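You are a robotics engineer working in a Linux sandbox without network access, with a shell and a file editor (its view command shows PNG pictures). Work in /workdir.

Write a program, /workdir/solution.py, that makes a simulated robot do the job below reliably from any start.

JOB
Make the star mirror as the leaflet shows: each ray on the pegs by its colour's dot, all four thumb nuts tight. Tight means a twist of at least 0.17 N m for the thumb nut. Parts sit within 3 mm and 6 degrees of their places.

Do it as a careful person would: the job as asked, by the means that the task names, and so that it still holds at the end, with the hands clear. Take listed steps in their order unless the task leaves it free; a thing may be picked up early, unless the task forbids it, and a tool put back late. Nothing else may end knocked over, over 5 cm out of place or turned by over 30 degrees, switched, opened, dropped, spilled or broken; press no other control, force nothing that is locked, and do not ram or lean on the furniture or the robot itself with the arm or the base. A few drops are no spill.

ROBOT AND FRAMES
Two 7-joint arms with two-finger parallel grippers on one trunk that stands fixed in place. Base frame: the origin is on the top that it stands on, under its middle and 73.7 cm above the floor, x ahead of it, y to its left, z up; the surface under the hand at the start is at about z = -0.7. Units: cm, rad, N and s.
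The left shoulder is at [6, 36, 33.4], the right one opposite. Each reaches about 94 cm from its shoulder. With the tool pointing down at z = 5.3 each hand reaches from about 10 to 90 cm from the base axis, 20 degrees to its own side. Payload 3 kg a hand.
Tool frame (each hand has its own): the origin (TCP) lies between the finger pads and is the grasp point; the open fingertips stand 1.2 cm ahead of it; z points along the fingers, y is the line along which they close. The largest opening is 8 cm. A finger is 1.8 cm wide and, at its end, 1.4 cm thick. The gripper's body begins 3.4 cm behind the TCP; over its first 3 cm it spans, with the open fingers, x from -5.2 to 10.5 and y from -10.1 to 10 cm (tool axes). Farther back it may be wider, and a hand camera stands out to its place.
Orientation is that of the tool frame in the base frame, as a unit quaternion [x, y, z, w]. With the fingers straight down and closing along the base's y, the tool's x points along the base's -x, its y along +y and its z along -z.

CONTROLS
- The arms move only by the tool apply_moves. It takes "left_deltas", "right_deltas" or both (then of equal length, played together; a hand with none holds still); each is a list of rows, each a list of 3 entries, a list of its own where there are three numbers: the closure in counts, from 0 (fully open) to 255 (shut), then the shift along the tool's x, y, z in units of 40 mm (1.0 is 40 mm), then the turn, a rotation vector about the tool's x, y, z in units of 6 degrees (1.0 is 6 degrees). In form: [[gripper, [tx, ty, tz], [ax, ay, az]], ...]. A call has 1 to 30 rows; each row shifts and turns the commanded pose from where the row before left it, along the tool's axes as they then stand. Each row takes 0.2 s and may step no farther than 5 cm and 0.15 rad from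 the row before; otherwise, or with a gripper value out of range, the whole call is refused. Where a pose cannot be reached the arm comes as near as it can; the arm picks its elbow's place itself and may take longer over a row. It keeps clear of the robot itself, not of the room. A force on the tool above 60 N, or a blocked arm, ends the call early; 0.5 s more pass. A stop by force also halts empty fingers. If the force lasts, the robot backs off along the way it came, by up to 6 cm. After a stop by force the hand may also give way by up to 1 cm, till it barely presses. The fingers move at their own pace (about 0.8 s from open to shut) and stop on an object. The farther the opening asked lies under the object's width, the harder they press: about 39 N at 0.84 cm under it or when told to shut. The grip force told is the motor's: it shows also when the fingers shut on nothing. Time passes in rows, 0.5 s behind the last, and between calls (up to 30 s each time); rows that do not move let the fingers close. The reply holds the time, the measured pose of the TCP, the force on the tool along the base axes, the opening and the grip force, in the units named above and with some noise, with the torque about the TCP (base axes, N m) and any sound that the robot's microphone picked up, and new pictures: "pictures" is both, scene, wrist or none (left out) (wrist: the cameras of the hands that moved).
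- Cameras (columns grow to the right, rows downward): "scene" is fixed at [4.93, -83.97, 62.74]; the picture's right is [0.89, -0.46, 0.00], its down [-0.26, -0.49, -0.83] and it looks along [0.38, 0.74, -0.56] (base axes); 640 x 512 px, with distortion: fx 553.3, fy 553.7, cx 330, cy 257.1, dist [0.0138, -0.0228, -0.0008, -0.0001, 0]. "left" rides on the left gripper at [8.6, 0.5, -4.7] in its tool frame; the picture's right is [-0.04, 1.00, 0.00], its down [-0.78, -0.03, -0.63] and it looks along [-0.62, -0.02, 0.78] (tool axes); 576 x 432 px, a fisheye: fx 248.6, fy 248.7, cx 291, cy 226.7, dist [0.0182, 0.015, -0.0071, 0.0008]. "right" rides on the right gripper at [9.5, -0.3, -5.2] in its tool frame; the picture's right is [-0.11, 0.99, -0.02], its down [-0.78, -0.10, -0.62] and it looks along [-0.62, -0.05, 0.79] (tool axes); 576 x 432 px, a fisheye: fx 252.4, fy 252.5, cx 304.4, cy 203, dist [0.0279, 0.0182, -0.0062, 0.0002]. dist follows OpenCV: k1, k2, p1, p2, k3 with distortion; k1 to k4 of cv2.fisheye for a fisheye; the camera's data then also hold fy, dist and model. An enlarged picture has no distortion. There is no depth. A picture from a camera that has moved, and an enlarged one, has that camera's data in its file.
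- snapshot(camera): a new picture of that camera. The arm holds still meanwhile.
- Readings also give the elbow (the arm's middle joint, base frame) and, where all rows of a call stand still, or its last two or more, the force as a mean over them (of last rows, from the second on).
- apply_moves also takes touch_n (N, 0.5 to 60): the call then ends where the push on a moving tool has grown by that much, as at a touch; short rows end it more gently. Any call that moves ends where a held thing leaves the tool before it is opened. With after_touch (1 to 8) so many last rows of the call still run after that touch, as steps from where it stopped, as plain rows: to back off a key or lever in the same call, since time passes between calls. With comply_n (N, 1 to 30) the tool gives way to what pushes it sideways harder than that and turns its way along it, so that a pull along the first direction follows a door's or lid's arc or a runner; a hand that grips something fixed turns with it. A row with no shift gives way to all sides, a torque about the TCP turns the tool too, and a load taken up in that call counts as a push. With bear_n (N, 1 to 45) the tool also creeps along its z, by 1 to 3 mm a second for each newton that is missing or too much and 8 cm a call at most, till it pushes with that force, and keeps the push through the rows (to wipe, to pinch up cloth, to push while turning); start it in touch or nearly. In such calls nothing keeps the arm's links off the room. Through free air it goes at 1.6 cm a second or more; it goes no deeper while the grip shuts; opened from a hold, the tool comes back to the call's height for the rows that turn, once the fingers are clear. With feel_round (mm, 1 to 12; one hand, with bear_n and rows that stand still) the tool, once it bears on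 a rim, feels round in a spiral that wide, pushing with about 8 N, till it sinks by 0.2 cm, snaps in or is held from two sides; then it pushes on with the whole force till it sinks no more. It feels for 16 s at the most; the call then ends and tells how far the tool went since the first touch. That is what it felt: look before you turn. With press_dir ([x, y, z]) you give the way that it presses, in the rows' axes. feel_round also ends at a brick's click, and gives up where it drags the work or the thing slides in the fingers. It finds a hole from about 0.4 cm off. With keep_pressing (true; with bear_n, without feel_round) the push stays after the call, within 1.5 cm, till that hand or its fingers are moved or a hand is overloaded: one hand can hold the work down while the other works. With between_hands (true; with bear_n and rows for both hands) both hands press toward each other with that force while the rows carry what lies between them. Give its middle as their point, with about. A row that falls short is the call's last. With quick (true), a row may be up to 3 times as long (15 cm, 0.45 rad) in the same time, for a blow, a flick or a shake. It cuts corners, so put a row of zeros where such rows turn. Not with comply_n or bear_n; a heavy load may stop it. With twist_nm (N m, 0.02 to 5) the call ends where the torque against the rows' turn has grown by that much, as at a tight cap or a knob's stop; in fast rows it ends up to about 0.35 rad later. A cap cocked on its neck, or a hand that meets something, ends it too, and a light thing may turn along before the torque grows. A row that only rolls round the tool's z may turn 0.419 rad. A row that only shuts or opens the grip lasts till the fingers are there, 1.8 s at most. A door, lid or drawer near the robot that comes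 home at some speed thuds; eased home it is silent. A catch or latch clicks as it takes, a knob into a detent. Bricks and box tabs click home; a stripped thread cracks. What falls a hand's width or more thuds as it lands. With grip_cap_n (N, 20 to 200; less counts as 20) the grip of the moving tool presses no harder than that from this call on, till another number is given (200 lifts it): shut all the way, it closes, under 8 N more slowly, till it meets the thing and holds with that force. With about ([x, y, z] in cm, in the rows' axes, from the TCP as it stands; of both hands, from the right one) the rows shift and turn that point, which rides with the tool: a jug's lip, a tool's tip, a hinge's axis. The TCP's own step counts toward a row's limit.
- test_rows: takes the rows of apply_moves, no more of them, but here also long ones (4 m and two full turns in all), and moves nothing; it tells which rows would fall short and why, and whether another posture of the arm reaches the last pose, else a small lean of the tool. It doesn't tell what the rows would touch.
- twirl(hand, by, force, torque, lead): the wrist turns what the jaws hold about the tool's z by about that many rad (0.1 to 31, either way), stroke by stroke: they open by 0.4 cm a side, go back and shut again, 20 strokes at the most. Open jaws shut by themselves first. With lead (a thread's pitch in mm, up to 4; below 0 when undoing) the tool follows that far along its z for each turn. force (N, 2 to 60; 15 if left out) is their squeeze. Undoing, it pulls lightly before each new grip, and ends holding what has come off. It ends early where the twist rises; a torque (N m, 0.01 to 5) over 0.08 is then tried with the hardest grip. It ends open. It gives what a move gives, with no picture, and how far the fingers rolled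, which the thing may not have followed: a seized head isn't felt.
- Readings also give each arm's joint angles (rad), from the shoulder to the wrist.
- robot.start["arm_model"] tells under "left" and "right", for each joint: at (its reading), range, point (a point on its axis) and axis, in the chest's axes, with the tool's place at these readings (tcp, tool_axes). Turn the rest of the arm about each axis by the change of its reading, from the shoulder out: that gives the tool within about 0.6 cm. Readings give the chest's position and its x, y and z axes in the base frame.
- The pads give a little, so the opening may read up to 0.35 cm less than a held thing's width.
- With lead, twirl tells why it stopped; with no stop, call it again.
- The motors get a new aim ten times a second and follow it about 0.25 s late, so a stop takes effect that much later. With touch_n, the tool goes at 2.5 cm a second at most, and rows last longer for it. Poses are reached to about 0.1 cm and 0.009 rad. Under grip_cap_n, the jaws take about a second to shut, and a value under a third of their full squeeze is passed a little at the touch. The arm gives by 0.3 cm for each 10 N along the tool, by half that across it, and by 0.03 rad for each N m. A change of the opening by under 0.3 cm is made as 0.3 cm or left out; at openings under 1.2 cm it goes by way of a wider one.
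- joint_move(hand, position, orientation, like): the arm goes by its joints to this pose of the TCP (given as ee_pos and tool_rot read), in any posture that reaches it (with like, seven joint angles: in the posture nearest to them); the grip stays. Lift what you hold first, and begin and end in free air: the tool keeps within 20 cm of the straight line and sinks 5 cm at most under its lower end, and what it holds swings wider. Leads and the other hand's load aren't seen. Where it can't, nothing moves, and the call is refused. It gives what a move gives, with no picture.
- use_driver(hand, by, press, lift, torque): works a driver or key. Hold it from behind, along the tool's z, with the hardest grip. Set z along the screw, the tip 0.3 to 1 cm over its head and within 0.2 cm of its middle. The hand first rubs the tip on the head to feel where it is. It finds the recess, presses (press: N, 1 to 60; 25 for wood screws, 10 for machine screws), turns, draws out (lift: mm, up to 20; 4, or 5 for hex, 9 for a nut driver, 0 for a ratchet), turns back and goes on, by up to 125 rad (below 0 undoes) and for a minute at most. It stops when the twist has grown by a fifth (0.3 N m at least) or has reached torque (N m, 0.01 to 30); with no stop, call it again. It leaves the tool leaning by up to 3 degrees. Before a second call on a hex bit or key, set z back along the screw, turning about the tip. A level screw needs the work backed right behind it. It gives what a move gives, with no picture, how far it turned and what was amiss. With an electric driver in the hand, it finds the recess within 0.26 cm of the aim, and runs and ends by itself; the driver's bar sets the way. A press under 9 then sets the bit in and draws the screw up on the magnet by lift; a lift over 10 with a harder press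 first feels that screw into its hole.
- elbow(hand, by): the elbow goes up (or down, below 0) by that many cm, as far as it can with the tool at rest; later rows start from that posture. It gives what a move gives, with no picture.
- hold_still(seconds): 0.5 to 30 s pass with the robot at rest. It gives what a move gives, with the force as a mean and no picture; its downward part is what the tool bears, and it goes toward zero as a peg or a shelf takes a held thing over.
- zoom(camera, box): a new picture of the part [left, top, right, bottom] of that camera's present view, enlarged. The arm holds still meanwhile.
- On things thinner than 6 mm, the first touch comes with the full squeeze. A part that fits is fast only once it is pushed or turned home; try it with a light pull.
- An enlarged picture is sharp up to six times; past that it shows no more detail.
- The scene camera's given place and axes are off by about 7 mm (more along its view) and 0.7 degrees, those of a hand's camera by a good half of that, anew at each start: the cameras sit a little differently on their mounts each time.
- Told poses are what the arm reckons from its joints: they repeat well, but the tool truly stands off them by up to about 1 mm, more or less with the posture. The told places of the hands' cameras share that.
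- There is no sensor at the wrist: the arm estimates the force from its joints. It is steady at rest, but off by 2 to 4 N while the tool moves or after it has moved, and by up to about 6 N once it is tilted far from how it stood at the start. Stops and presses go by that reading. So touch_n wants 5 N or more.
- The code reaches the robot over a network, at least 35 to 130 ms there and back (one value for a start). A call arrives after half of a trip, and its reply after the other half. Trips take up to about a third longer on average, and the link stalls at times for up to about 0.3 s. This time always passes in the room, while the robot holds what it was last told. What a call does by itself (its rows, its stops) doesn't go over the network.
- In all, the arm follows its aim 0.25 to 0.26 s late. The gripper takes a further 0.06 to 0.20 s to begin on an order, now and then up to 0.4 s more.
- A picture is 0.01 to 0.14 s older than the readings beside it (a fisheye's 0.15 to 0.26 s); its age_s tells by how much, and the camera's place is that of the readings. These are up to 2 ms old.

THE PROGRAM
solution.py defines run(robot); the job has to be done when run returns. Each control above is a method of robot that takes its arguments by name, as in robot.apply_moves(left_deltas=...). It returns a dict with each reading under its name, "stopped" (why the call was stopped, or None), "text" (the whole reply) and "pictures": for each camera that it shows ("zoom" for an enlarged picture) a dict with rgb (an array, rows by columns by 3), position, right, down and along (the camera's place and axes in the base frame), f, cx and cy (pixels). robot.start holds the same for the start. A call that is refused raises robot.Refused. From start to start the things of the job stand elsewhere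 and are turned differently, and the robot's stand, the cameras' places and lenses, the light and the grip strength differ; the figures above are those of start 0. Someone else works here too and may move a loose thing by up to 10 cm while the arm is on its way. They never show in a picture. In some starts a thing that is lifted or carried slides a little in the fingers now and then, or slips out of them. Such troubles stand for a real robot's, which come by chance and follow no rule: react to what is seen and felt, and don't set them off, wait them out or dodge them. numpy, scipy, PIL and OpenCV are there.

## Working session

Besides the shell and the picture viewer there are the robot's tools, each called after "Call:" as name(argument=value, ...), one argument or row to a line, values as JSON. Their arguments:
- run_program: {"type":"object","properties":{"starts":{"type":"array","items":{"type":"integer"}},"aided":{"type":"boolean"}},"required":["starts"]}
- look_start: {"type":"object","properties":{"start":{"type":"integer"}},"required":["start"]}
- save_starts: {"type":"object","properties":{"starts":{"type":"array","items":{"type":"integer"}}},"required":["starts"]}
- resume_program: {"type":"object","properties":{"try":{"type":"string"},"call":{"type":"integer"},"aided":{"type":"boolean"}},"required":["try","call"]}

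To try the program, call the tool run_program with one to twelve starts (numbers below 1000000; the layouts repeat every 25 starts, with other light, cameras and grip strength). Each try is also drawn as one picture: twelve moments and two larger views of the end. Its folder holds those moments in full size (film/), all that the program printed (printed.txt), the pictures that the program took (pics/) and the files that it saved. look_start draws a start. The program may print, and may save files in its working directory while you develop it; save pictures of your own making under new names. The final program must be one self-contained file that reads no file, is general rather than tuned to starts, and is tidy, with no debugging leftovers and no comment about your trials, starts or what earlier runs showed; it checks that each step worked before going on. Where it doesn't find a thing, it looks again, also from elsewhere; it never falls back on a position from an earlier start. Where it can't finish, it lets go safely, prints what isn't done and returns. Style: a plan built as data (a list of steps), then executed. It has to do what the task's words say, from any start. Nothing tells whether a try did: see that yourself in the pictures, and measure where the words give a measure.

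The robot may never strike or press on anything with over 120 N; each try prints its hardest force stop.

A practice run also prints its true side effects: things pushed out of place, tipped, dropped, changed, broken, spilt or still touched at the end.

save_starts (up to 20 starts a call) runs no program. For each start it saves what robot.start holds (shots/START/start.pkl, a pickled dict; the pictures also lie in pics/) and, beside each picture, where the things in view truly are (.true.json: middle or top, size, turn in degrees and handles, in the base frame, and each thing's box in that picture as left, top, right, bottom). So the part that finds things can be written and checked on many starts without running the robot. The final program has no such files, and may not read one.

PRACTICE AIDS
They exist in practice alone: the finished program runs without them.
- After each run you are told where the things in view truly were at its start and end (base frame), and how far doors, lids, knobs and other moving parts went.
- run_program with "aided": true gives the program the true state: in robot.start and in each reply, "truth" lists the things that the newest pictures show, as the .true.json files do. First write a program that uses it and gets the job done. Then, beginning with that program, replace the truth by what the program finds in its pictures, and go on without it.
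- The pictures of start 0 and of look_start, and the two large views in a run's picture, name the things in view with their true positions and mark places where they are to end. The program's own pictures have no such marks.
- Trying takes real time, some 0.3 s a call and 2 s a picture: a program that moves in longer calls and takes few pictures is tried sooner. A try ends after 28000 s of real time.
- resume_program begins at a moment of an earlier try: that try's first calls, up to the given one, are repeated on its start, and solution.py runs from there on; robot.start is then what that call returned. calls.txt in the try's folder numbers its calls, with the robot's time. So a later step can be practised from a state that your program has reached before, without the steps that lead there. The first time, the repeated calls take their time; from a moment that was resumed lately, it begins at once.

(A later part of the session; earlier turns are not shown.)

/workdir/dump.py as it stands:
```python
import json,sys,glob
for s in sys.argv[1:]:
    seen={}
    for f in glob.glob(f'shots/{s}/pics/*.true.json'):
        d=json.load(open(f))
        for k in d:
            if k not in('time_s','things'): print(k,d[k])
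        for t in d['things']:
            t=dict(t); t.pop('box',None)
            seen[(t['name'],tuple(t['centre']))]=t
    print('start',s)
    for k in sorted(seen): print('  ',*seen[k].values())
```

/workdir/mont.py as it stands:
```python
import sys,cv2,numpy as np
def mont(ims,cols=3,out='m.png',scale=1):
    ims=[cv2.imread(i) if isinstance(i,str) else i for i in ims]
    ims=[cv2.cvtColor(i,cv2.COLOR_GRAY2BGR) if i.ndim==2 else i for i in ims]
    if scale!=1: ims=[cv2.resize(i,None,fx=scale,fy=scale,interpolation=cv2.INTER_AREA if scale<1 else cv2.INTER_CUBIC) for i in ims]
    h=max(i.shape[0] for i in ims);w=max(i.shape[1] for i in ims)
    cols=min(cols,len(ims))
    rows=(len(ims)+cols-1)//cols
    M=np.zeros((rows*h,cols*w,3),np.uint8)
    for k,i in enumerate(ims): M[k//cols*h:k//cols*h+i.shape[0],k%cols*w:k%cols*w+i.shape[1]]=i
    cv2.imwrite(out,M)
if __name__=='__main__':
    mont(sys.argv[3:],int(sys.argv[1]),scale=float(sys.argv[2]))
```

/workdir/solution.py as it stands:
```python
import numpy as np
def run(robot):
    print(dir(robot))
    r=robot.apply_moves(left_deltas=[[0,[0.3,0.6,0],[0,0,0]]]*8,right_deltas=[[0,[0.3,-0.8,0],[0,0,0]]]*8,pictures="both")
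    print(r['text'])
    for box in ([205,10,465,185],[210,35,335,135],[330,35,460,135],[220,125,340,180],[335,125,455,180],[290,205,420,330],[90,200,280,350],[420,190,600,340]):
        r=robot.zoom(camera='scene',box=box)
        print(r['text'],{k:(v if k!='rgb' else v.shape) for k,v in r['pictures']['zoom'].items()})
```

View /workdir/m.png

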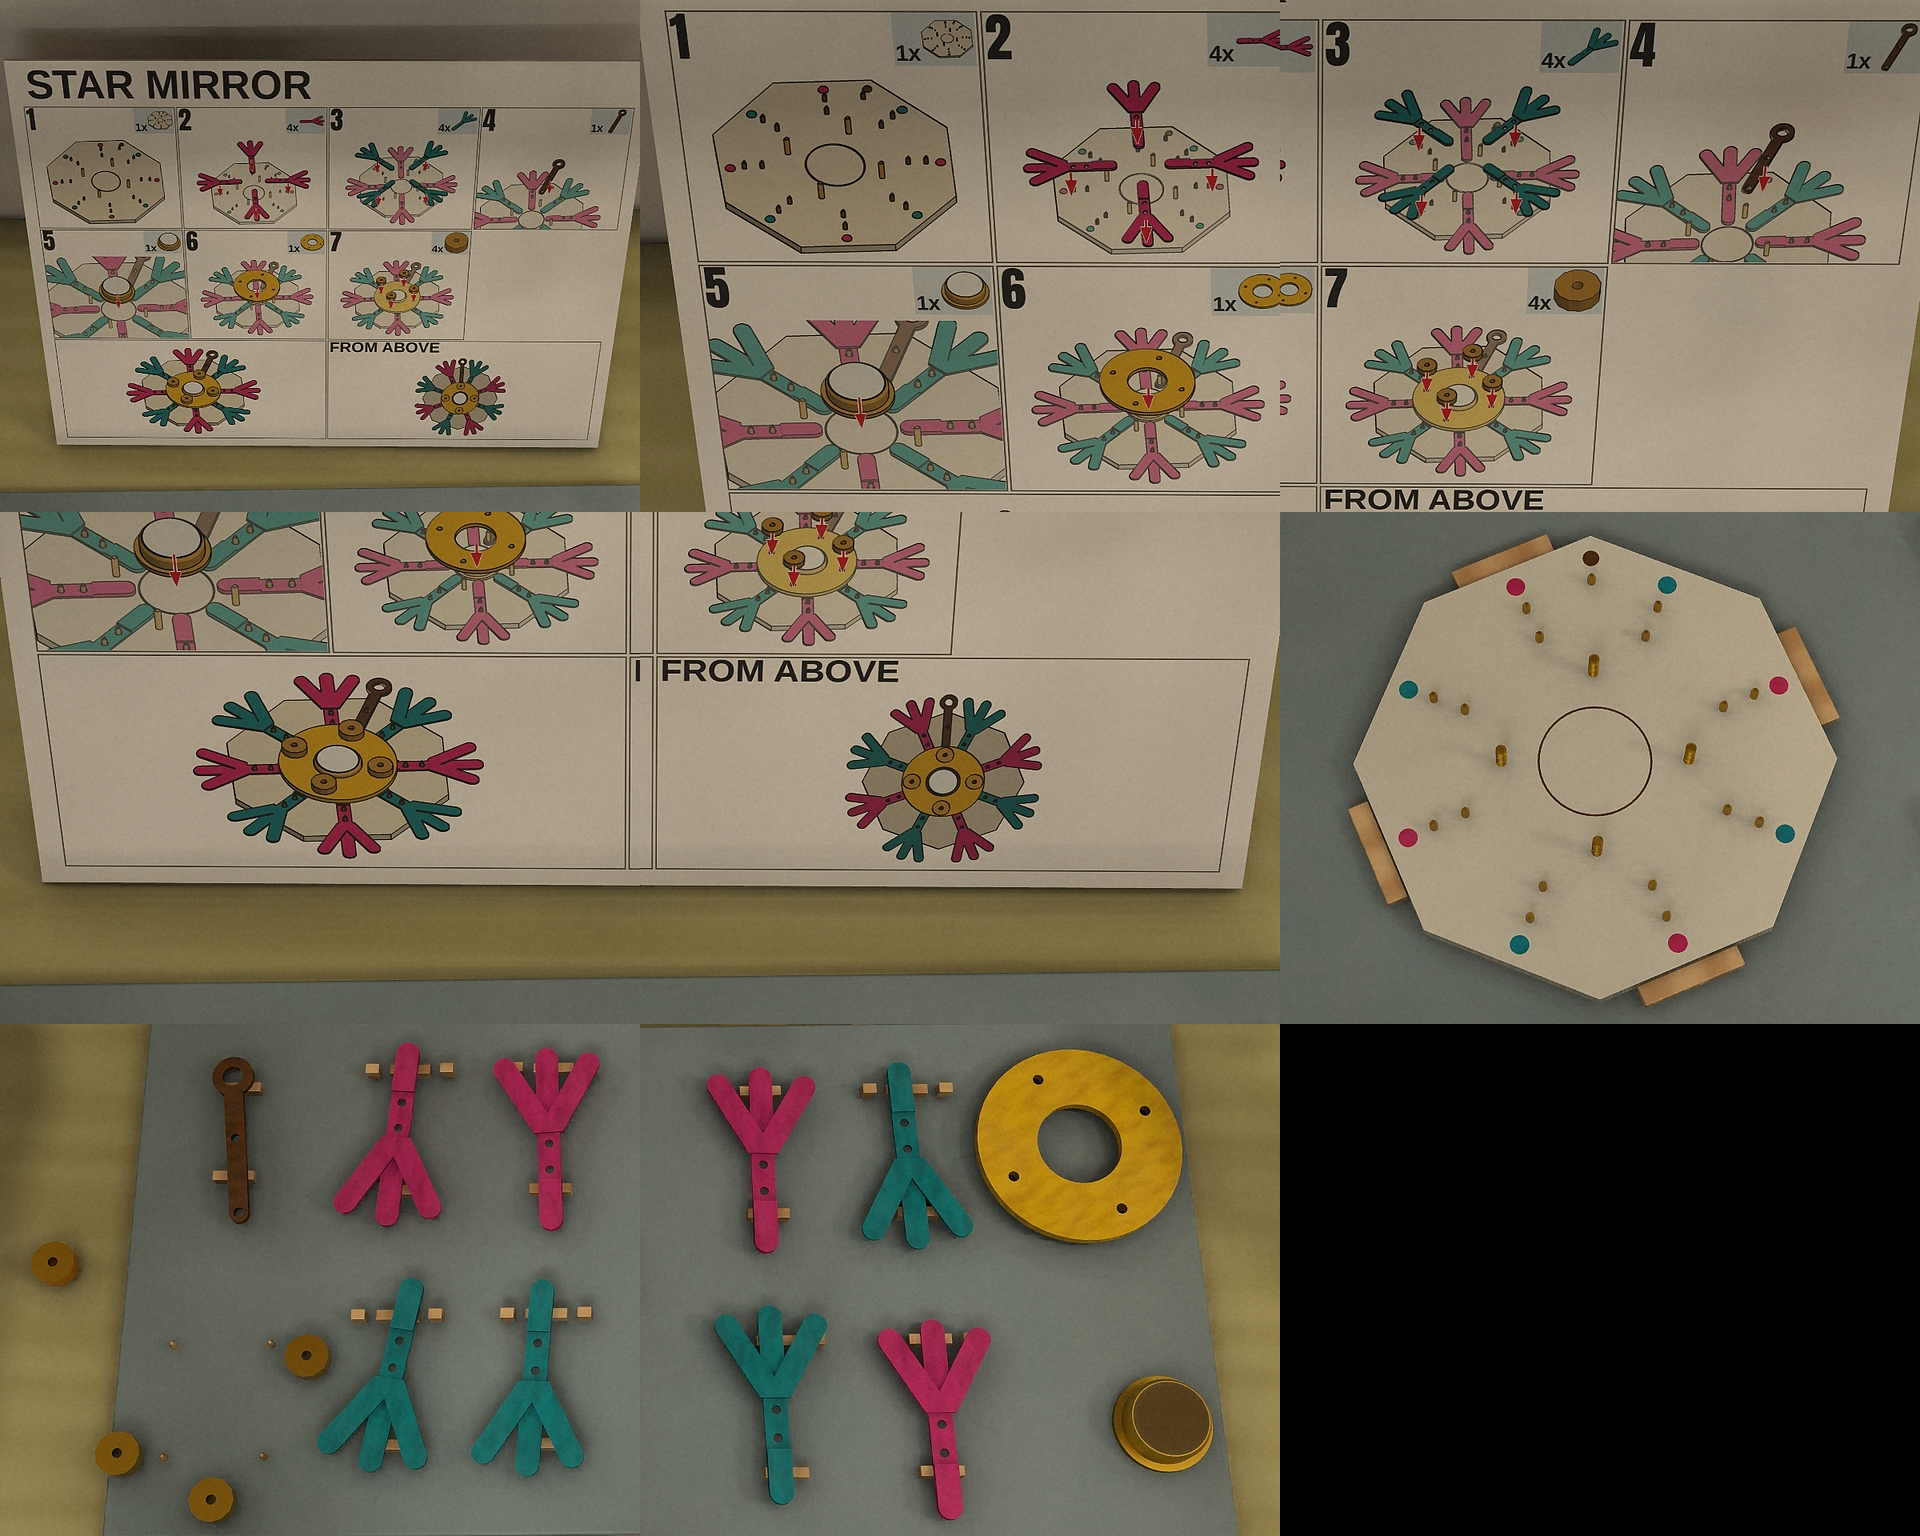

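Call:
save_starts(
  starts=[25,26,27,28,29,30,31,32,33,34,35,36,50,51,52,55],
)

```text
shots/25: start.pkl, pics/000_scene.true.json, pics/000_right.true.json, pics/000_left.true.json
shots/26: start.pkl, pics/000_scene.true.json, pics/000_right.true.json, pics/000_left.true.json
shots/27: start.pkl, pics/000_scene.true.json, pics/000_right.true.json, pics/000_left.true.json
shots/28: start.pkl, pics/000_scene.true.json, pics/000_right.true.json, pics/000_left.true.json
shots/29: start.pkl, pics/000_scene.true.json, pics/000_right.true.json, pics/000_left.true.json
shots/30: start.pkl, pics/000_scene.true.json, pics/000_right.true.json, pics/000_left.true.json
shots/31: start.pkl, pics/000_scene.true.json, pics/000_right.true.json, pics/000_left.true.json
shots/32: start.pkl, pics/000_scene.true.json, pics/000_right.true.json, pics/000_left.true.json
shots/33: start.pkl, pics/000_scene.true.json, pics/000_right.true.json, pics/000_left.true.json
shots/34: start.pkl, pics/000_scene.true.json, pics/000_right.true.json, pics/000_left.true.json
shots/35: start.pkl, pics/000_scene.true.json, pics/000_right.true.json, pics/000_left.true.json
shots/36: start.pkl, pics/000_scene.true.json, pics/000_right.true.json, pics/000_left.true.json
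shots/50: start.pkl, pics/000_scene.true.json, pics/000_right.true.json, pics/000_left.true.json
shots/51: start.pkl, pics/000_scene.true.json, pics/000_right.true.json, pics/000_left.true.json
shots/52: start.pkl, pics/000_scene.true.json, pics/000_right.true.json, pics/000_left.true.json
shots/55: start.pkl, pics/000_scene.true.json, pics/000_right.true.json, pics/000_left.true.json
```

```bash
cd /workdir; cat > dump2.py <<'E'
import json,sys,glob,pickle,os,numpy as np
for s in sorted(map(int,os.listdir('shots')),key=lambda s:(s%25,s)):
    seen={}
    for f in glob.glob(f'shots/{s}/pics/*.true.json'):
        for t in json.load(open(f))['things']: seen[(t['name'],tuple(t['centre']))]=t
    d=pickle.load(open(f'shots/{s}/start.pkl','rb'))
    o=f"{s}: "
    for k in sorted(seen):
        t=seen[k]
        if 'ray' in k[0] and not t['tilt']: continue
        o+=f"{k[0].split()[-1][:4]}({k[1][0]:.0f},{k[1][1]:.0f}"+(f",z{k[1][2]}" if 'nut' in k[0] or 'mirr' in k[0] else f",{t['yaw']:.0f}d")+(f",TILT{t['tilt']}" if t['tilt'] else '')+(f",s{t['size'][0]}" if 'ring' in k[0] else '')+") "
    print(o)
E
python3 dump2.py
```

```text
0: ring(46,-38,-102d,s10.7) back(37,-4,-86d) stra(41,32,68d) leaf(65,-1,-87d) mirr(27,-42,z0.9) nut(25,35,z0.8) nut(29,39,z-0.1) nut(32,30,z0.8) 
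25: ring(46,-38,-102d,s10.7) back(37,-4,-86d) stra(41,32,68d) leaf(65,-1,-87d) mirr(27,-42,z0.9) nut(25,35,z0.8) nut(29,39,z-0.1) nut(32,30,z0.8) 
50: ring(46,-38,-102d,s10.7) back(37,-4,-86d) stra(41,32,68d) leaf(65,-1,-87d) boar(37,-4,z0.2) mirr(27,-42,z0.9) nut(29,39,z-0.1) nut(32,30,z0.8) 
1: ring(43,-26,81d,s11.4) stra(47,48,73d) leaf(65,10,-92d) mirr(23,-24,z1.2) nut(25,56,z0.2) nut(29,44,z1.1) nut(33,45,z1.1) nut(46,55,z0.2) 
26: ring(43,-26,81d,s11.4) stra(47,48,73d) leaf(65,10,-92d) mirr(23,-24,z1.2) nut(25,56,z0.2) nut(29,44,z1.1) nut(33,45,z1.1) nut(46,55,z0.2) 
51: ring(43,-26,81d,s11.4) stra(47,48,73d) leaf(65,10,-92d) mirr(23,-24,z1.2) nut(25,56,z0.2) nut(29,44,z1.1) nut(33,45,z1.1) nut(46,55,z0.2) 
2: ring(41,-39,-87d,s11.3) stra(46,34,101d) leaf(63,-6,-93d) mirr(29,-44,z1.0) nut(25,32,z0.9) nut(29,39,z0.9) nut(33,34,z0.9) nut(42,40,z0.9) 
27: ring(41,-39,-87d,s11.3) stra(46,34,101d) leaf(63,-6,-93d) mirr(29,-44,z1.0) nut(25,32,z0.9) nut(29,39,z0.9) nut(33,34,z0.9) nut(42,39,z0.9) 
52: ring(41,-39,-87d,s11.3) stra(46,34,101d) leaf(63,-6,-93d) mirr(29,-44,z1.0) nut(25,32,z0.9) nut(29,39,z0.9) nut(33,34,z0.9) nut(42,39,z0.9) 
3: ring(44,-19,72d,s11.3) stra(46,56,-102d) leaf(63,14,-91d) mirr(21,-21,z1.4) nut(18,53,z0.3) nut(24,59,z1.2) nut(34,56,z1.2) nut(45,64,z0.3) 
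28: ring(44,-19,72d,s11.3) stra(46,56,-102d) leaf(63,14,-91d) mirr(21,-21,z1.4) nut(18,53,z0.3) nut(24,59,z1.2) nut(34,56,z1.2) nut(45,64,z0.3) 
4: ring(41,-34,-107d,s11.2) stra(51,39,-70d) leaf(65,-4,-98d) mirr(28,-34,z1.5) nut(31,40,z1.3) nut(36,41,z1.3) nut(39,36,z1.3) nut(53,47,z0.4) 
29: ring(41,-34,-107d,s11.2) stra(51,39,-70d) leaf(65,-4,-98d) mirr(28,-34,z1.5) nut(31,40,z1.3) nut(36,41,z1.3) nut(39,36,z1.3) nut(53,47,z0.4) 
5: ring(44,-31,-61d,s10.9) stra(40,39,-81d) leaf(63,7,-89d) mirr(28,-35,z0.8) nut(20,38,z0.7) nut(22,43,z0.7) nut(28,34,z0.7) nut(33,49,z-0.2) 
30: ring(44,-31,-61d,s10.9) stra(40,39,-81d) leaf(63,7,-89d) mirr(28,-35,z0.8) nut(20,38,z0.7) nut(22,43,z0.7) nut(28,34,z0.7) nut(33,49,z-0.2) 
55: ring(44,-31,-61d,s10.9) stra(40,39,-81d) leaf(63,7,-89d) mirr(28,-35,z0.8) nut(20,38,z0.7) nut(22,43,z0.7) nut(28,34,z0.7) nut(33,49,z-0.2) 
6: ring(42,-25,88d,s11.4) stra(46,49,-93d) leaf(65,11,-95d) mirr(21,-22,z1.0) nut(22,58,z0.0) nut(34,49,z0.8) nut(39,52,z0.8) 
31: ring(42,-25,88d,s11.4) stra(46,49,-93d) leaf(65,11,-95d) mirr(21,-22,z1.0) nut(17,49,z0.0) nut(22,58,z0.0) nut(34,49,z0.8) nut(39,52,z0.8) 
7: ring(47,-15,97d,s10.9) stra(34,54,114d) leaf(60,23,-80d) mirr(27,-19,z0.8) nut(14,49,z0.7) nut(18,60,z-0.1) nut(24,55,z0.7) nut(31,59,z0.7) 
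32: ring(47,-15,97d,s10.9) back(33,18,-80d) stra(34,54,114d) leaf(60,23,-80d) boar(33,18,z0.1) mirr(27,-19,z0.8) nut(24,55,z0.7) nut(31,59,z0.7) 
8: ring(43,-13,-94d,s11.3) stra(39,60,-119d) leaf(61,32,-88d) mirr(18,-15,z0.7,TILT14) nut(17,62,z0.8) nut(17,55,z0.8) nut(27,56,z0.8) nut(31,65,z0.8) 
33: ring(43,-13,-94d,s11.3) stra(39,60,-119d) leaf(61,32,-88d) mirr(18,-15,z0.7,TILT14) nut(17,62,z0.8) nut(17,55,z0.8) nut(27,56,z0.8) nut(31,65,z0.8) 
9: ring(40,-36,-99d,s10.7) stra(47,34,89d) leaf(65,-3,-96d) mirr(25,-44,z0.6) nut(32,36,z1.3) nut(35,33,z1.3) nut(36,45,z0.5) nut(42,39,z1.3) 
34: ring(40,-36,-99d,s10.7) stra(47,34,89d) leaf(65,-3,-96d) mirr(25,-44,z0.6) nut(32,36,z1.3) nut(35,33,z1.3) nut(36,45,z0.5) nut(42,39,z1.3) 
10: ring(44,-11,-83d,s11.0) stra(37,61,-105d) leaf(59,27,-84d) mirr(21,-18,z0.8,TILT15) nut(15,61,z0.8) nut(18,58,z0.8) nut(24,59,z0.8) nut(32,67,z0.1,TILT18) 
35: ring(44,-11,-83d,s11.0) stra(37,61,-105d) leaf(59,27,-84d) mirr(21,-18,z0.8,TILT15) nut(15,61,z0.8) nut(18,58,z0.8) nut(24,59,z0.8) nut(32,67,z0.1,TILT18) 
11: ring(37,-23,71d,s11.2) stra(55,48,-125d) leaf(65,1,-104d) mirr(17,-26,z0.7,TILT15) nut(31,48,z0.7) nut(35,61,z-0.1) nut(44,45,z0.7) nut(45,54,z0.7) 
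36: ring(37,-23,71d,s11.2) stra(55,48,-125d) leaf(65,1,-104d) mirr(17,-26,z0.7,TILT15) nut(31,48,z0.7) nut(35,61,z-0.1) nut(44,45,z0.7) nut(45,54,z0.7) 
```

```bash
cd /workdir; python3 mont.py 3 1 shots/{7,32,8,9,10,11,30,55,36}/pics/000_scene.png; grep -o '{"name": "[^"]*"' -h shots/*/pics/*.true.json | sort | uniq -c; grep -o '{"name": "[^"]*board[^}]*}' shots/{50,32}/pics/*.true.json
```

```text
     84 {"name": "clamp ring"
     12 {"name": "eight-sided backboard"
    672 {"name": "forked ray"
     84 {"name": "hanger strap"
     84 {"name": "leaflet"
      6 {"name": "mirror kit board"
     84 {"name": "round mirror"
    315 {"name": "thumb nut"
shots/50/pics/000_left.true.json:{"name": "eight-sided backboard", "centre": [36.8, -3.8, 1.6], "size": [21.0, 21.0, 2.8], "yaw": -86.0, "tilt": 0, "foot_top_z": [0.2, 2.9], "box": [13, -94, 206, 108]}
shots/50/pics/000_left.true.json:{"name": "mirror kit board", "centre": [36.8, -3.8, 0.2], "size": [81.4, 29.6, 1.7], "yaw": -86.0, "tilt": 0, "foot_top_z": [-0.7, 1.1], "box": [-37, -84, 496, 165]}
shots/50/pics/000_right.true.json:{"name": "eight-sided backboard", "centre": [36.8, -3.8, 1.6], "size": [21.0, 21.0, 2.8], "yaw": -86.0, "tilt": 0, "foot_top_z": [0.2, 2.9], "box": [365, -32, 522, 133]}
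shots/50/pics/000_right.true.json:{"name": "mirror kit board", "centre": [36.8, -3.8, 0.2], "size": [81.4, 29.6, 1.7], "yaw": -86.0, "tilt": 0, "foot_top_z": [-0.7, 1.1], "box": [117, -51, 586, 177]}
shots/50/pics/000_scene.true.json:{"name": "eight-sided backboard", "centre": [36.8, -3.8, 1.6], "size": [21.0, 21.0, 2.8], "yaw": -86.0, "tilt": 0, "foot_top_z": [0.2, 2.9], "box": [195, 210, 317, 301]}
shots/50/pics/000_scene.true.json:{"name": "mirror kit board", "centre": [36.8, -3.8, 0.2], "size": [81.4, 29.6, 1.7], "yaw": -86.0, "tilt": 0, "foot_top_z": [-0.7, 1.1], "box": [117, 124, 502, 473]}
shots/32/pics/000_left.true.json:{"name": "eight-sided backboard", "centre": [33.1, 18.3, 1.5], "size": [21.3, 21.3, 2.8], "yaw": -80.0, "tilt": 0, "foot_top_z": [0.1, 2.9], "box": [45, -54, 215, 122]}
shots/32/pics/000_left.true.json:{"name": "mirror kit board", "centre": [33.1, 18.3, 0.1], "size": [82.3, 29.9, 1.8], "yaw": -80.0, "tilt": 0, "foot_top_z": [-0.8, 1.0], "box": [-17, -63, 487, 196]}
shots/32/pics/000_right.true.json:{"name": "eight-sided backboard", "centre": [33.1, 18.3, 1.5], "size": [21.3, 21.3, 2.8], "yaw": -80.0, "tilt": 0, "foot_top_z": [0.1, 2.9], "box": [388, -84, 550, 24]}
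shots/32/pics/000_right.true.json:{"name": "mirror kit board", "centre": [33.1, 18.3, 0.1], "size": [82.3, 29.9, 1.8], "yaw": -80.0, "tilt": 0, "foot_top_z": [-0.8, 1.0], "box": [47, -59, 596, 133]}
shots/32/pics/000_scene.true.json:{"name": "eight-sided backboard", "centre": [33.1, 18.3, 1.5], "size": [21.3, 21.3, 2.8], "yaw": -80.0, "tilt": 0, "foot_top_z": [0.1, 2.9], "box": [193, 236, 296, 338]}
shots/32/pics/000_scene.true.json:{"name": "mirror kit board", "centre": [33.1, 18.3, 0.1], "size": [82.3, 29.9, 1.8], "yaw": -80.0, "tilt": 0, "foot_top_z": [-0.8, 1.0], "box": [48, 135, 458, 424]}
```

View /workdir/m.png

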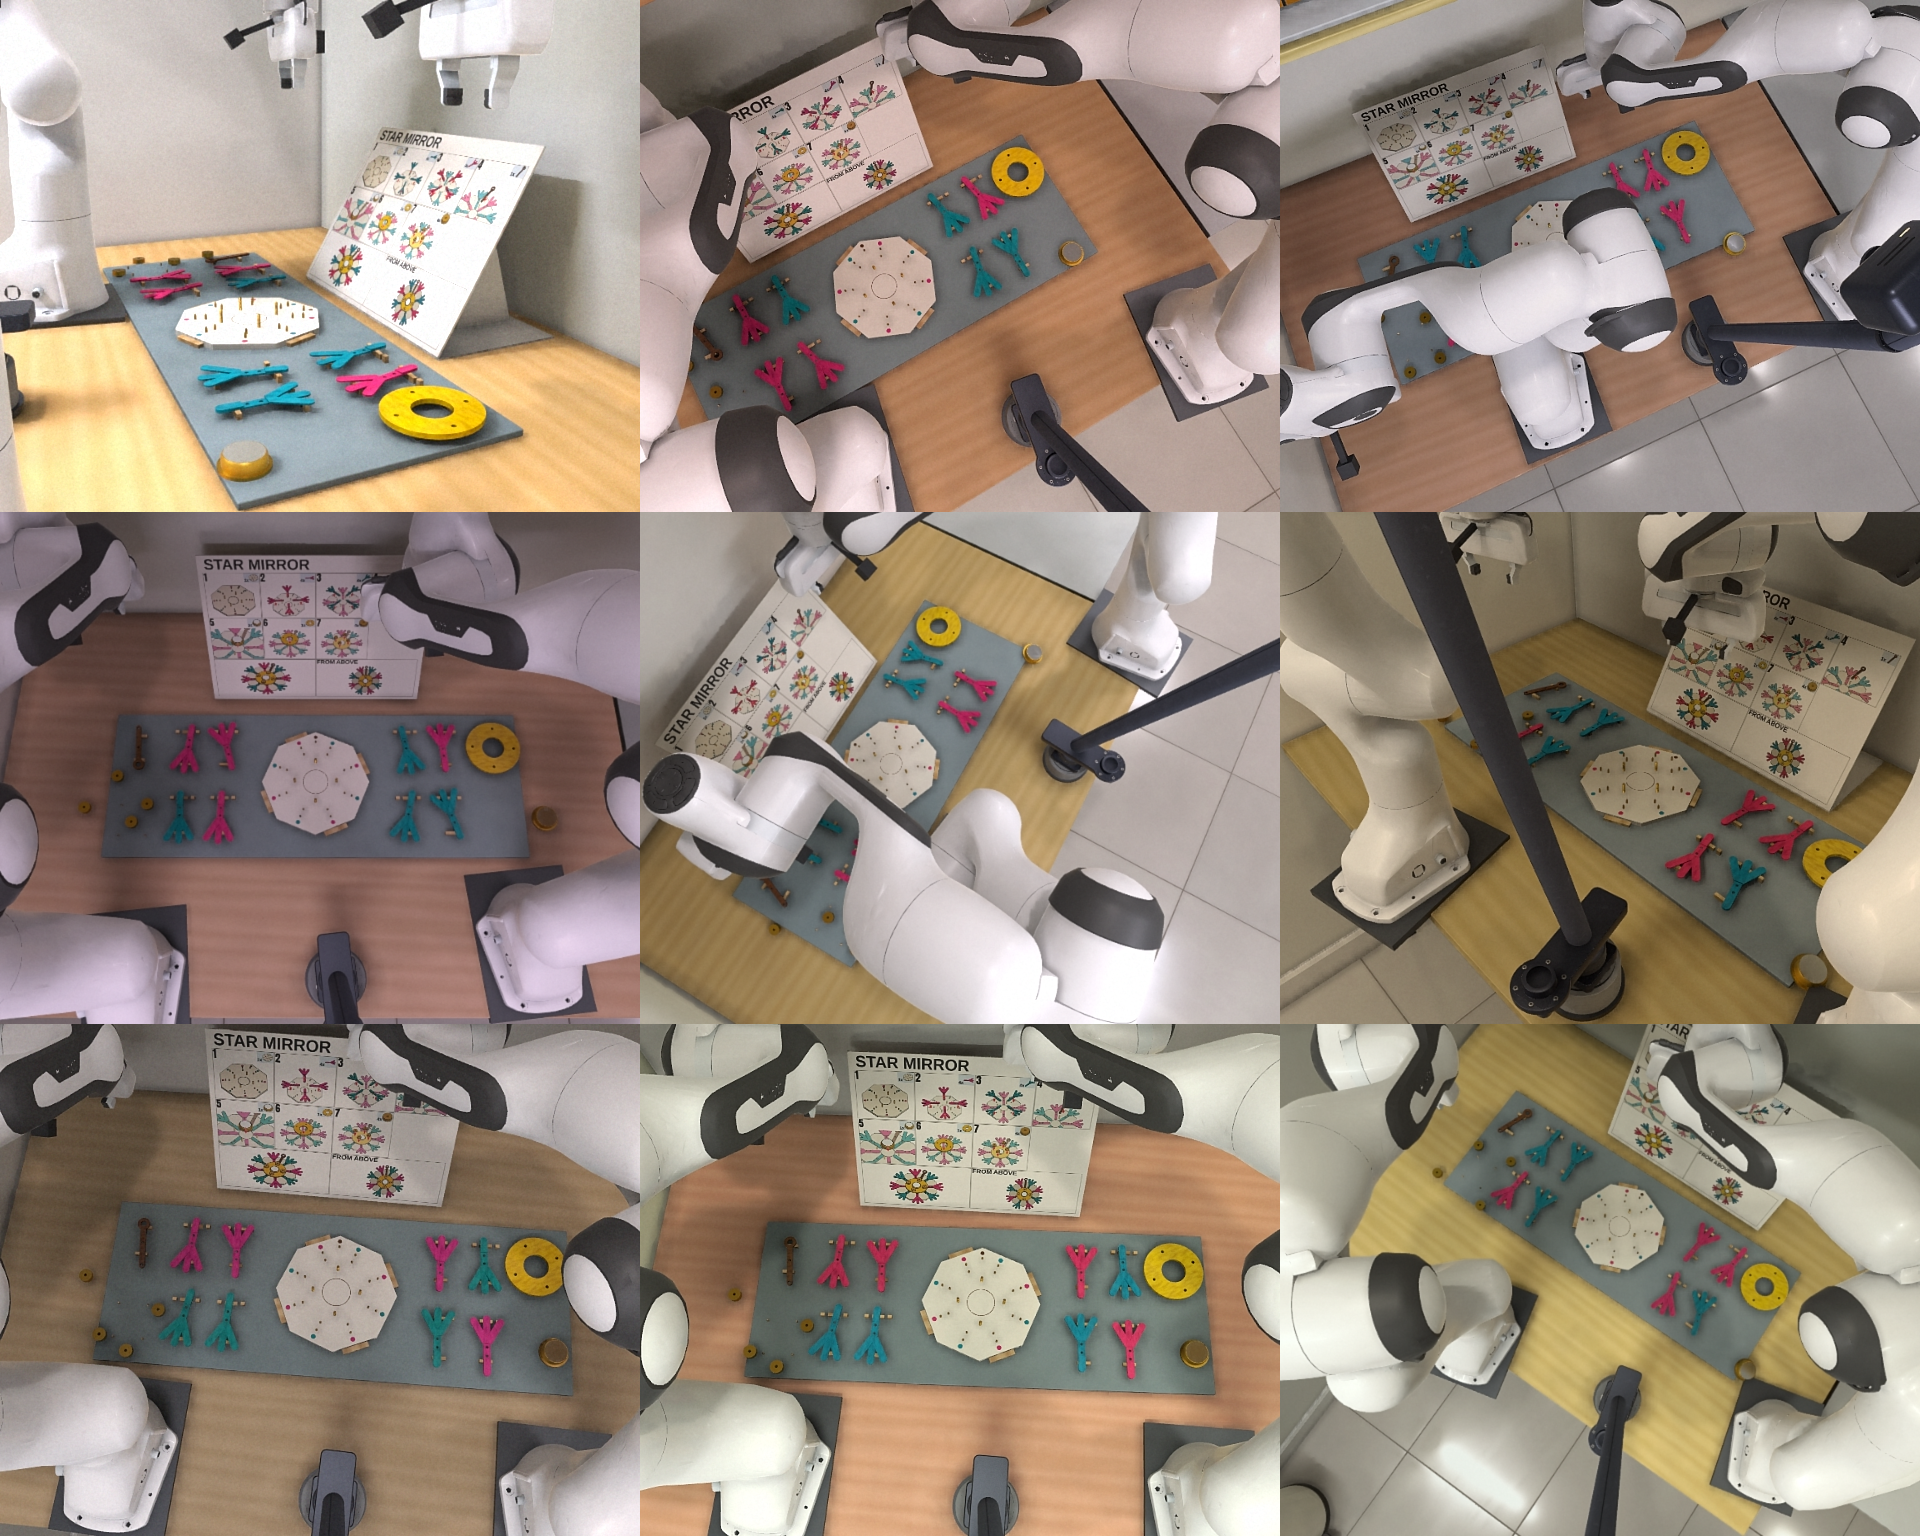

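```bash
cd /workdir; python3 - <<'E'
import pickle,os,numpy as np
for s in range(12):
    d=pickle.load(open(f'shots/{s}/start.pkl','rb'))
    m=d['arm_model']
    print(s,m['left']['point'][0],m['right']['point'][0],m['left']['range'][0],m['left']['range'][6],d['left_ee_pos'],d['right_ee_pos'],d['left_joint angles'])
    for h in('left','right'):
        p=d['pictures'][h]
        from scipy.spatial.transform import Rotation as Ro
        R=Ro.from_quat(d[h+'_tool_rot']).as_matrix()
        print('    ',h,(R.T@(p['position']-d[h+'_ee_pos'])).round(2),(R.T@p['along']).round(2),(R.T@p['right']).round(2),p['f'],p['cx'],p['cy'],p['model'],p['rgb'].shape)
E
python3 dump.py 8 10 | grep -E "start|ray"
cat > lib0.py <<'E'
import numpy as np, pickle
from scipy.spatial.transform import Rotation as Ro
def down(yaw,pitch=0):
    return Ro.from_euler('z',yaw,degrees=True).as_matrix()@np.diag([-1.,1,-1])@Ro.from_euler('y',pitch,degrees=True).as_matrix()
class Bot:
    def __init__(s,robot): s.r=robot; s.last=robot.start; s.g={'left':0,'right':0}
    def pose(s,h): return np.array(s.last[h+'_ee_pos']),Ro.from_quat(s.last[h+'_tool_rot']).as_matrix()
    def rows(s,h,ways,step=4.5,ang=0.14,frm=None):
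        p,R=frm or s.pose(h); out=[]
        for p1,R1 in ways:
            p1=np.array(p1,float); w=Ro.from_matrix(R.T@R1).as_rotvec()
            n=max(1,int(np.ceil(max(np.linalg.norm(p1-p)/step,np.linalg.norm(w)/ang))))
            for k in range(n):
                Rk=R@Ro.from_rotvec(w*k/n).as_matrix()
                out.append([s.g[h],(Rk.T@(p1-p)/n/4).tolist(),(np.degrees(w/n)/6).tolist()])
            p,R=p1,R1
        return out
    def go(s,h,p,R,step=4.5,**k):
        rows=s.rows(h,[(p,R)],step)
        for i in range(0,len(rows),30):
            s.last=s.r.apply_moves(**{h+'_deltas':rows[i:i+30]},**k)
            if s.last['stopped']: print('STOP',s.last['stopped']); break
        q,Q=s.pose(h)
        print(h,'go',np.round(p,2),'err',(q-p).round(2),np.degrees(Ro.from_matrix(Q@R.T).as_rotvec()).round(2),s.last[h+'_joint angles'],s.last[h+'_ft_force'],s.last['clock'])
        return s.last
    def grip(s,h,g,**k):
        s.g[h]=g; s.last=s.r.apply_moves(**{h+'_deltas':[[g,[0,0,0],[0,0,0]]]*2},**k)
        print(h,'grip',g,s.last[h+'_width'],s.last[h+'_grip_force'],s.last[h+'_ft_force']); return s.last
E
cat lib0.py > solution.py; cat >> solution.py <<'E'
def run(robot):
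    b=Bot(robot)
    print([ (t['name'],t['centre']) for t in robot.start['truth']] if isinstance(robot.start['truth'],list) else robot.start['truth'])
    for p,yaw,pitch in [((30,36,1),0,0),((26,36,1),0,0),((26,36,1),90,0),((22,36,1),0,0),((22,36,1),179,0),((20,38,1),90,0),((20,38,1),-90,0),((20,38,1),179,0),((20,38,1),0,20)]:
        rows=b.rows('left',[((40,36,15),down(yaw,pitch)),((p[0],p[1],8),down(yaw,pitch)),(p,down(yaw,pitch))],step=100,ang=3)
        r=robot.test_rows(left_deltas=rows)
        print(p,yaw,pitch,len(rows),{k:v for k,v in r.items()})
E
```

```text
0 [6.0, 36.0, 0.0] [6.0, -36.0, 0.0] [-2.86234, 2.86234] [-3.64774, 2.07694] [49.38, 20.22, 34.15] [58.63, -27.87, 23.7] [0.178, -0.267, 0.159, 2.334, 0.054, 1.075, 0.305]
     left [ 8.61  0.53 -4.74] [-0.63 -0.02  0.78] [-0.03  1.   -0.  ] 248.6 291.0 226.7 fisheye (432, 576, 3)
     right [ 9.56 -0.44 -5.  ] [-0.62 -0.05  0.78] [-0.11  0.99 -0.02] 252.4 304.4 203.0 fisheye (432, 576, 3)
1 [6.0, 36.0, 0.0] [6.0, -36.0, 0.0] [-2.86234, 2.86234] [-3.64774, 2.07694] [38.19, 40.78, 28.87] [66.49, 0.26, 26.21] [-0.223, -0.667, 0.077, 2.805, 0.056, 1.004, -0.194]
     left [ 8.91 -0.15 -4.55] [-0.57  0.06  0.82] [0.12 0.99 0.01] 269.8 285.0 219.3 fisheye (432, 576, 3)
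     right [ 9.34  0.3  -5.04] [-0.6  0.   0.8] [0.06 1.   0.04] 268.2 289.9 211.0 fisheye (432, 576, 3)
2 [6.0, 36.0, 0.0] [6.0, -36.0, 0.0] [-2.86234, 2.86234] [-3.64774, 2.07694] [61.42, 30.34, 30.34] [52.41, -15.97, 34.29] [0.086, 0.056, 0.017, 2.075, -0.002, 1.009, 0.103]
     left [ 9.32 -0.43 -4.86] [-0.6  -0.01  0.8 ] [0.01 1.   0.02] 267.5 285.1 219.8 fisheye (432, 576, 3)
     right [ 8.51  0.19 -4.72] [-0.54  0.02  0.84] [-0.05  1.   -0.06] 279.0 270.7 203.0 fisheye (432, 576, 3)
3 [6.0, 36.0, 0.0] [6.0, -36.0, 0.0] [-2.86234, 2.86234] [-3.64774, 2.07694] [38.97, 56.94, 27.35] [55.42, 8.81, 26.23] [-0.579, -0.405, 0.014, 2.653, 0.007, 0.894, -0.572]
     left [ 9.47 -0.09 -4.94] [-0.53 -0.02  0.85] [-0.09  1.   -0.03] 263.4 286.7 212.5 fisheye (432, 576, 3)
     right [ 8.59  0.22 -4.52] [-0.63 -0.06  0.77] [-0.03  1.    0.06] 255.0 281.2 206.0 fisheye (432, 576, 3)
4 [6.0, 36.0, 0.0] [6.0, -36.0, 0.0] [-2.86234, 2.86234] [-3.64774, 2.07694] [58.35, 17.2, 31.32] [61.34, -22.37, 29.19] [0.222, 0.045, 0.124, 2.065, -0.007, 1.033, 0.349]
     left [ 9.54  0.18 -5.07] [-0.51 -0.02  0.86] [-0.07  1.   -0.01] 282.3 305.3 216.1 fisheye (432, 576, 3)
     right [ 8.52  0.24 -4.81] [-0.54 -0.03  0.84] [0.06 1.   0.08] 255.9 283.1 208.8 fisheye (432, 576, 3)
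5 [6.0, 36.0, 0.0] [6.0, -36.0, 0.0] [-2.86234, 2.86234] [-3.64774, 2.07694] [46.29, 31.93, 33.11] [60.96, -7.21, 27.37] [0.016, -0.436, 0.079, 2.52, 0.038, 1.056, 0.07]
     left [ 8.91 -0.39 -4.84] [-0.59  0.01  0.81] [0.04 1.   0.02] 275.1 285.9 212.2 fisheye (432, 576, 3)
     right [ 8.5   0.34 -4.43] [-0.62  0.02  0.79] [-0.07  0.99 -0.08] 252.5 287.6 215.5 fisheye (432, 576, 3)
6 [6.0, 36.0, 0.0] [6.0, -36.0, 0.0] [-2.86234, 2.86234] [-3.64774, 2.07694] [51.55, 47.04, 31.28] [67.67, -6.69, 32.73] [-0.246, -0.213, 0.007, 2.361, 0.002, 0.993, -0.239]
     left [ 9.01 -0.27 -4.85] [-0.55  0.04  0.83] [-0.05  1.   -0.08] 268.1 291.0 218.3 fisheye (432, 576, 3)
     right [ 8.78  0.46 -4.47] [-0.59  0.03  0.81] [0.09 1.   0.02] 267.3 295.0 222.4 fisheye (432, 576, 3)
7 [6.0, 36.0, 0.0] [6.0, -36.0, 0.0] [-2.86234, 2.86234] [-3.64774, 2.07694] [44.02, 38.85, 33.98] [50.47, -13.54, 32.74] [-0.091, -0.524, 0.014, 2.569, 0.009, 1.094, -0.082]
     left [ 8.9  -0.51 -4.55] [-0.51 -0.03  0.86] [0.03 1.   0.05] 259.1 278.4 203.6 fisheye (432, 576, 3)
     right [ 8.8  -0.4  -4.64] [-0.63 -0.03  0.78] [0.06 0.99 0.08] 246.5 286.9 218.1 fisheye (432, 576, 3)
8 [6.0, 36.0, 0.0] [6.0, -36.0, 0.0] [-2.86234, 2.86234] [-3.64774, 2.07694] [6.65, 66.76, 31.98] [51.67, 3.13, 27.3] [-1.539, -0.775, -0.01, 2.791, -0.007, 1.126, -1.545]
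     left [ 8.43 -0.05 -4.73] [-0.51  0.04  0.86] [-0.02  1.   -0.06] 256.6 278.3 221.4 fisheye (432, 576, 3)
     right [ 8.72 -0.44 -4.82] [-0.51  0.05  0.86] [ 0.08  1.   -0.02] 248.1 274.5 208.2 fisheye (432, 576, 3)
9 [6.0, 36.0, 0.0] [6.0, -36.0, 0.0] [-2.86234, 2.86234] [-3.64774, 2.07694] [60.13, 33.96, 30.42] [55.73, -19.48, 25.66] [0.035, 0.01, 0.003, 2.129, 0.0, 1.002, 0.038]
     left [ 9.21  0.32 -4.71] [-0.52  0.07  0.85] [ 0.11  0.99 -0.01] 266.7 299.1 212.1 fisheye (432, 576, 3)
     right [ 8.68  0.38 -4.41] [-0.61  0.03  0.79] [ 0.02  1.   -0.02] 277.8 280.7 207.6 fisheye (432, 576, 3)
10 [6.0, 36.0, 0.0] [6.0, -36.0, 0.0] [-2.86234, 2.86234] [-3.64774, 2.07694] [34.89, 47.79, 30.18] [55.1, 4.76, 32.11] [0.052, -0.803, -0.428, 2.805, -0.339, 1.117, -0.101]
     left [ 9.22 -0.37 -5.09] [-0.61 -0.05  0.79] [-0.    1.    0.06] 266.9 302.3 207.5 fisheye (432, 576, 3)
     right [ 8.85 -0.72 -4.43] [-0.62  0.    0.78] [0.05 1.   0.04] 256.8 282.0 213.4 fisheye (432, 576, 3)
11 [6.0, 36.0, 0.0] [6.0, -36.0, 0.0] [-2.86234, 2.86234] [-3.64774, 2.07694] [44.98, 49.86, 31.03] [47.73, 8.64, 26.04] [-0.342, -0.38, 0.002, 2.529, 0.0, 0.995, -0.34]
     left [ 8.77  0.08 -5.09] [-0.51  0.07  0.86] [ 0.06  1.   -0.04] 284.2 286.8 219.8 fisheye (432, 576, 3)
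     right [ 8.78 -0.48 -4.62] [-0.53  0.    0.85] [-0.04  1.   -0.03] 284.9 270.7 218.3 fisheye (432, 576, 3)
start 8
   forked ray [23.7, 49.6, 1.2] [11.0, 6.1, 0.4] 178.0 0 [1.0, 1.4]
   forked ray [24.8, 41.8, 1.2] [11.0, 6.1, 0.4] 177.0 0 [1.0, 1.4]
   forked ray [27.2, 3.3, 1.2] [11.0, 6.1, 0.4] 179.0 0 [1.0, 1.4]
   forked ray [27.4, -5.1, 1.2] [11.0, 6.1, 0.4] -1.0 0 [1.0, 1.4]
   forked ray [39.0, 42.6, 1.2] [11.0, 6.1, 0.4] 168.0 0 [1.0, 1.4]
   forked ray [39.0, 50.8, 1.2] [11.0, 6.1, 0.4] -3.0 0 [1.0, 1.4]
   forked ray [41.3, 4.0, 1.2] [11.0, 6.1, 0.4] -178.0 0 [1.0, 1.4]
   forked ray [41.8, -4.1, 1.2] [11.0, 6.1, 0.4] 175.0 0 [1.0, 1.4]
start 10
   forked ray [23.0, 49.9, 1.2] [10.7, 6.0, 0.4] -173.0 0 [1.0, 1.3]
   forked ray [23.8, 41.6, 1.2] [10.7, 6.0, 0.4] 15.0 0 [1.0, 1.3]
   forked ray [27.1, 5.3, 1.2] [10.7, 6.0, 0.4] -178.0 0 [1.0, 1.3]
   forked ray [28.3, -3.4, 1.2] [10.7, 6.0, 0.4] -176.0 0 [1.0, 1.3]
   forked ray [37.4, 51.7, 1.2] [10.7, 6.0, 0.4] 12.0 0 [1.0, 1.3]
   forked ray [37.8, 43.7, 1.2] [10.7, 6.0, 0.4] 10.0 0 [1.0, 1.3]
   forked ray [42.3, 6.2, 1.2] [10.7, 6.0, 0.4] -168.0 0 [1.0, 1.3]
   forked ray [42.6, -2.1, 1.2] [10.7, 6.0, 0.4] 13.0 0 [1.0, 1.3]
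```

Call:
run_program(
  starts=[5],
  aided=true,
)

```text
start 5: the program ran to its end; ended at 0 s after 9 calls; force stops 0; side effects: none; picture: runs/004_start5/film.png
truly, at the start (base frame, cm): forked ray middle [42.3, -14.5, 1.0], turned 1.0 degrees; forked ray middle [27.0, 21.8, 1.0], turned 179.0 degrees; forked ray middle [40.5, 30.4, 1.0], turned 178.0 degrees; forked ray middle [27.0, 29.4, 1.0], turned 172.0 degrees; forked ray middle [28.2, -23.4, 1.0], turned 3.0 degrees; forked ray middle [28.7, -14.9, 1.0], turned 2.0 degrees; forked ray middle [40.5, 22.1, 1.0], turned 6.0 degrees; forked ray middle [42.7, -22.3, 1.0], turned -176.0 degrees; hanger strap middle [39.8, 39.2, 1.0], turned -81.0 degrees; round mirror middle [28.5, -35.0, 0.8], turned -3.0 degrees; clamp ring middle [43.5, -31.4, 1.1], turned -61.0 degrees; thumb nut middle [19.9, 38.1, 0.7], turned -117.0 degrees; thumb nut middle [22.2, 43.4, 0.7], turned 148.0 degrees; thumb nut middle [27.7, 34.0, 0.7], turned 176.0 degrees; thumb nut middle [32.7, 48.6, -0.2], turned 150.0 degrees; leaflet middle [62.9, 7.1, 12.5], turned -89.0 degrees
truly, at the end (base frame, cm): forked ray middle [42.3, -14.5, 1.0], turned 1.0 degrees; forked ray middle [27.0, 21.8, 1.0], turned 179.0 degrees; forked ray middle [40.5, 30.4, 1.0], turned 178.0 degrees; forked ray middle [27.0, 29.4, 1.0], turned 172.0 degrees; forked ray middle [28.2, -23.4, 1.0], turned 3.0 degrees; forked ray middle [28.7, -14.9, 1.0], turned 2.0 degrees; forked ray middle [40.5, 22.1, 1.0], turned 6.0 degrees; forked ray middle [42.7, -22.3, 1.0], turned -176.0 degrees; hanger strap middle [39.8, 39.2, 1.0], turned -81.0 degrees; round mirror middle [28.5, -35.0, 0.8], turned -3.0 degrees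; clamp ring middle [43.5, -31.4, 1.1], turned -61.0 degrees; thumb nut middle [19.9, 38.1, 0.7], turned -117.0 degrees; thumb nut middle [22.2, 43.4, 0.7], turned 148.0 degrees; thumb nut middle [27.7, 34.0, 0.7], turned 176.0 degrees; thumb nut middle [32.7, 48.6, -0.2], turned 150.0 degrees; leaflet middle [62.9, 7.1, 12.5], turned -89.0 degrees
6 cm and 0.0 rad; no clear posture reaches the last pose from here; it does with the tool turned by [-0.349, 0.367, 0.122] rad about the base axes)", 'left hand would fall short': "row 2, 3 (row 2: the arm would meet the robot's body; short by 5.6 cm and 0.0 rad; no clear posture reaches the last pose from here; it does with the tool turned by [-0.349, 0.367, 0.122] rad about the base axes)", 'truth': [{'name': 'forked ray', 'centre': [42.3, -14.5, 1.0], 'size': [10.6, 5.9, 0.4], 'yaw': 1.0, 'tilt': 0, 'foot_top_z': [0.8, 1.2]}, {'name': 'forked ray', 'centre': [27.0, 21.8, 1.0], 'size': [10.6, 5.9, 0.4], 'yaw': 179.0, 'tilt': 0, 'foot_top_z': [0.8, 1.2]}, {'name': 'forked ray', 'centre': [40.5, 30.4, 1.0], 'size': [10.6, 5.9, 0.4], 'yaw': 178.0, 'tilt': 0, 'foot_top_z': [0.8, 1.2]}, {'name': 'forked ray', 'centre': [27.0, 29.4, 1.0], 'size': [10.6, 5.9, 0.4], 'yaw': 172.0, 'tilt': 0, 'foot_top_z': [0.8, 1.2]}, {'name': 'forked ray', 'centre': [28.2, -23.4, 1.0], 'size': [10.6, 5.9, 0.4], 'yaw': 3.0, 'tilt': 0, 'foot_top_z': [0.8, 1.2]}, {'name': 'forked ray', 'centre': [28.7, -14.9, 1.0], 'size': [10.6, 5.9, 0.4], 'yaw': 2.0, 'tilt': 0, 'foot_top_z': [0.8, 1.2]}, {'name': 'forked ray', 'centre': [40.5, 22.1, 1.0], 'size': [10.6, 5.9, 0.4], 'yaw': 6.0, 'tilt': 0, 'foot_top_z': [0.8, 1.2]}, {'name': 'forked ray', 'centre': [42.7, -22.3, 1.0], 'size': [10.6, 5.9, 0.4], 'yaw': -176.0, 'tilt': 0, 'foot_top_z': [0.8, 1.2]}, {'name':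 'hanger strap', 'centre': [39.8, 39.2, 1.0], 'size': [2.3, 9.7, 0.4], 'yaw': -81.0, 'tilt': 0, 'foot_top_z': [0.8, 1.2]}, {'name': 'round mirror', 'centre': [28.5, -35.0, 0.8], 'size': [5.1, 5.1, 1.5], 'yaw': -3.0, 'tilt': 0, 'foot_top_z': [0.0, 1.6]}, {'name': 'clamp ring', 'centre': [43.5, -31.4, 1.1], 'size': [10.9, 10.9, 0.6], 'yaw': -61.0, 'tilt': 0, 'foot_top_z': [0.8, 1.4]}, {'name': 'thumb nut', 'centre': [19.9, 38.1, 0.7], 'size': [2.4, 2.4, 1.2], 'yaw': -117.0, 'tilt': 0, 'foot_top_z': [0.0, 1.3]}, {'name': 'thumb nut', 'centre': [22.2, 43.4, 0.7], 'size': [2.4, 2.4, 1.2], 'yaw': 148.0, 'tilt': 0, 'foot_top_z': [0.0, 1.3]}, {'name': 'thumb nut', 'centre': [27.7, 34.0, 0.7], 'size': [2.4, 2.4, 1.2], 'yaw': 176.0, 'tilt': 0, 'foot_top_z': [0.0, 1.3]}, {'name': 'thumb nut', 'centre': [32.7, 48.6, -0.2], 'size': [2.4, 2.4, 1.2], 'yaw': 150.0, 'tilt': 0, 'foot_top_z': [-0.8, 0.4]}, {'name': 'leaflet', 'centre': [62.9, 7.1, 12.5], 'size': [42.2, 19.3, 26.6], 'yaw': -89.0, 'tilt': 0, 'foot_top_z': [-0.8, 25.8]}], 'pictures': {}}
```

```bash
cd /workdir; sed -e "s/'truth'.*//" -e "s/'left hand would.*//" runs/004_start5/printed.txt | tail -n +2 | cut -c1-700
```

```text
(30, 36, 1) 0 0 3 {'stopped': None, 'text': 
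(26, 36, 1) 0 0 3 {'stopped': None, 'text': 
(26, 36, 1) 90 0 3 {'stopped': None, 'text': 
(22, 36, 1) 0 0 3 {'stopped': None, 'text': "left hand would fall short: row 2, 3 (row 2: the arm would meet the robot's body; short by 11.0 cm and 0.0 rad; no clear posture reaches the last pose from here)", 
(22, 36, 1) 179 0 4 {'stopped': None, 'text': 
(20, 38, 1) 90 0 3 {'stopped': None, 'text': "left hand would fall short: row 2, 3 (row 2: the arm would meet the robot's body; short by 13.2 cm and 0.0 rad; no clear posture reaches the last pose from here)", 
(20, 38, 1) -90 0 3 {'stopped': None, 'text': "left hand would fall short: row 2, 3 (row 2: the arm would meet the robot's body; short by 14.8 cm and 0.0 rad; no clear posture reaches the last pose from here)", 
(20, 38, 1) 179 0 4 {'stopped': None, 'text': 
(20, 38, 1) 0 20 3 {'stopped': None, 'text': "left hand would fall short: row 2, 3 (row 2: the arm would meet the robot's body; short by 5.6 cm and 0.0 rad; no clear posture reaches the last pose from here; it does with the tool turned by [-0.349, 0.367, 0.122] rad about the base axes)", 
```

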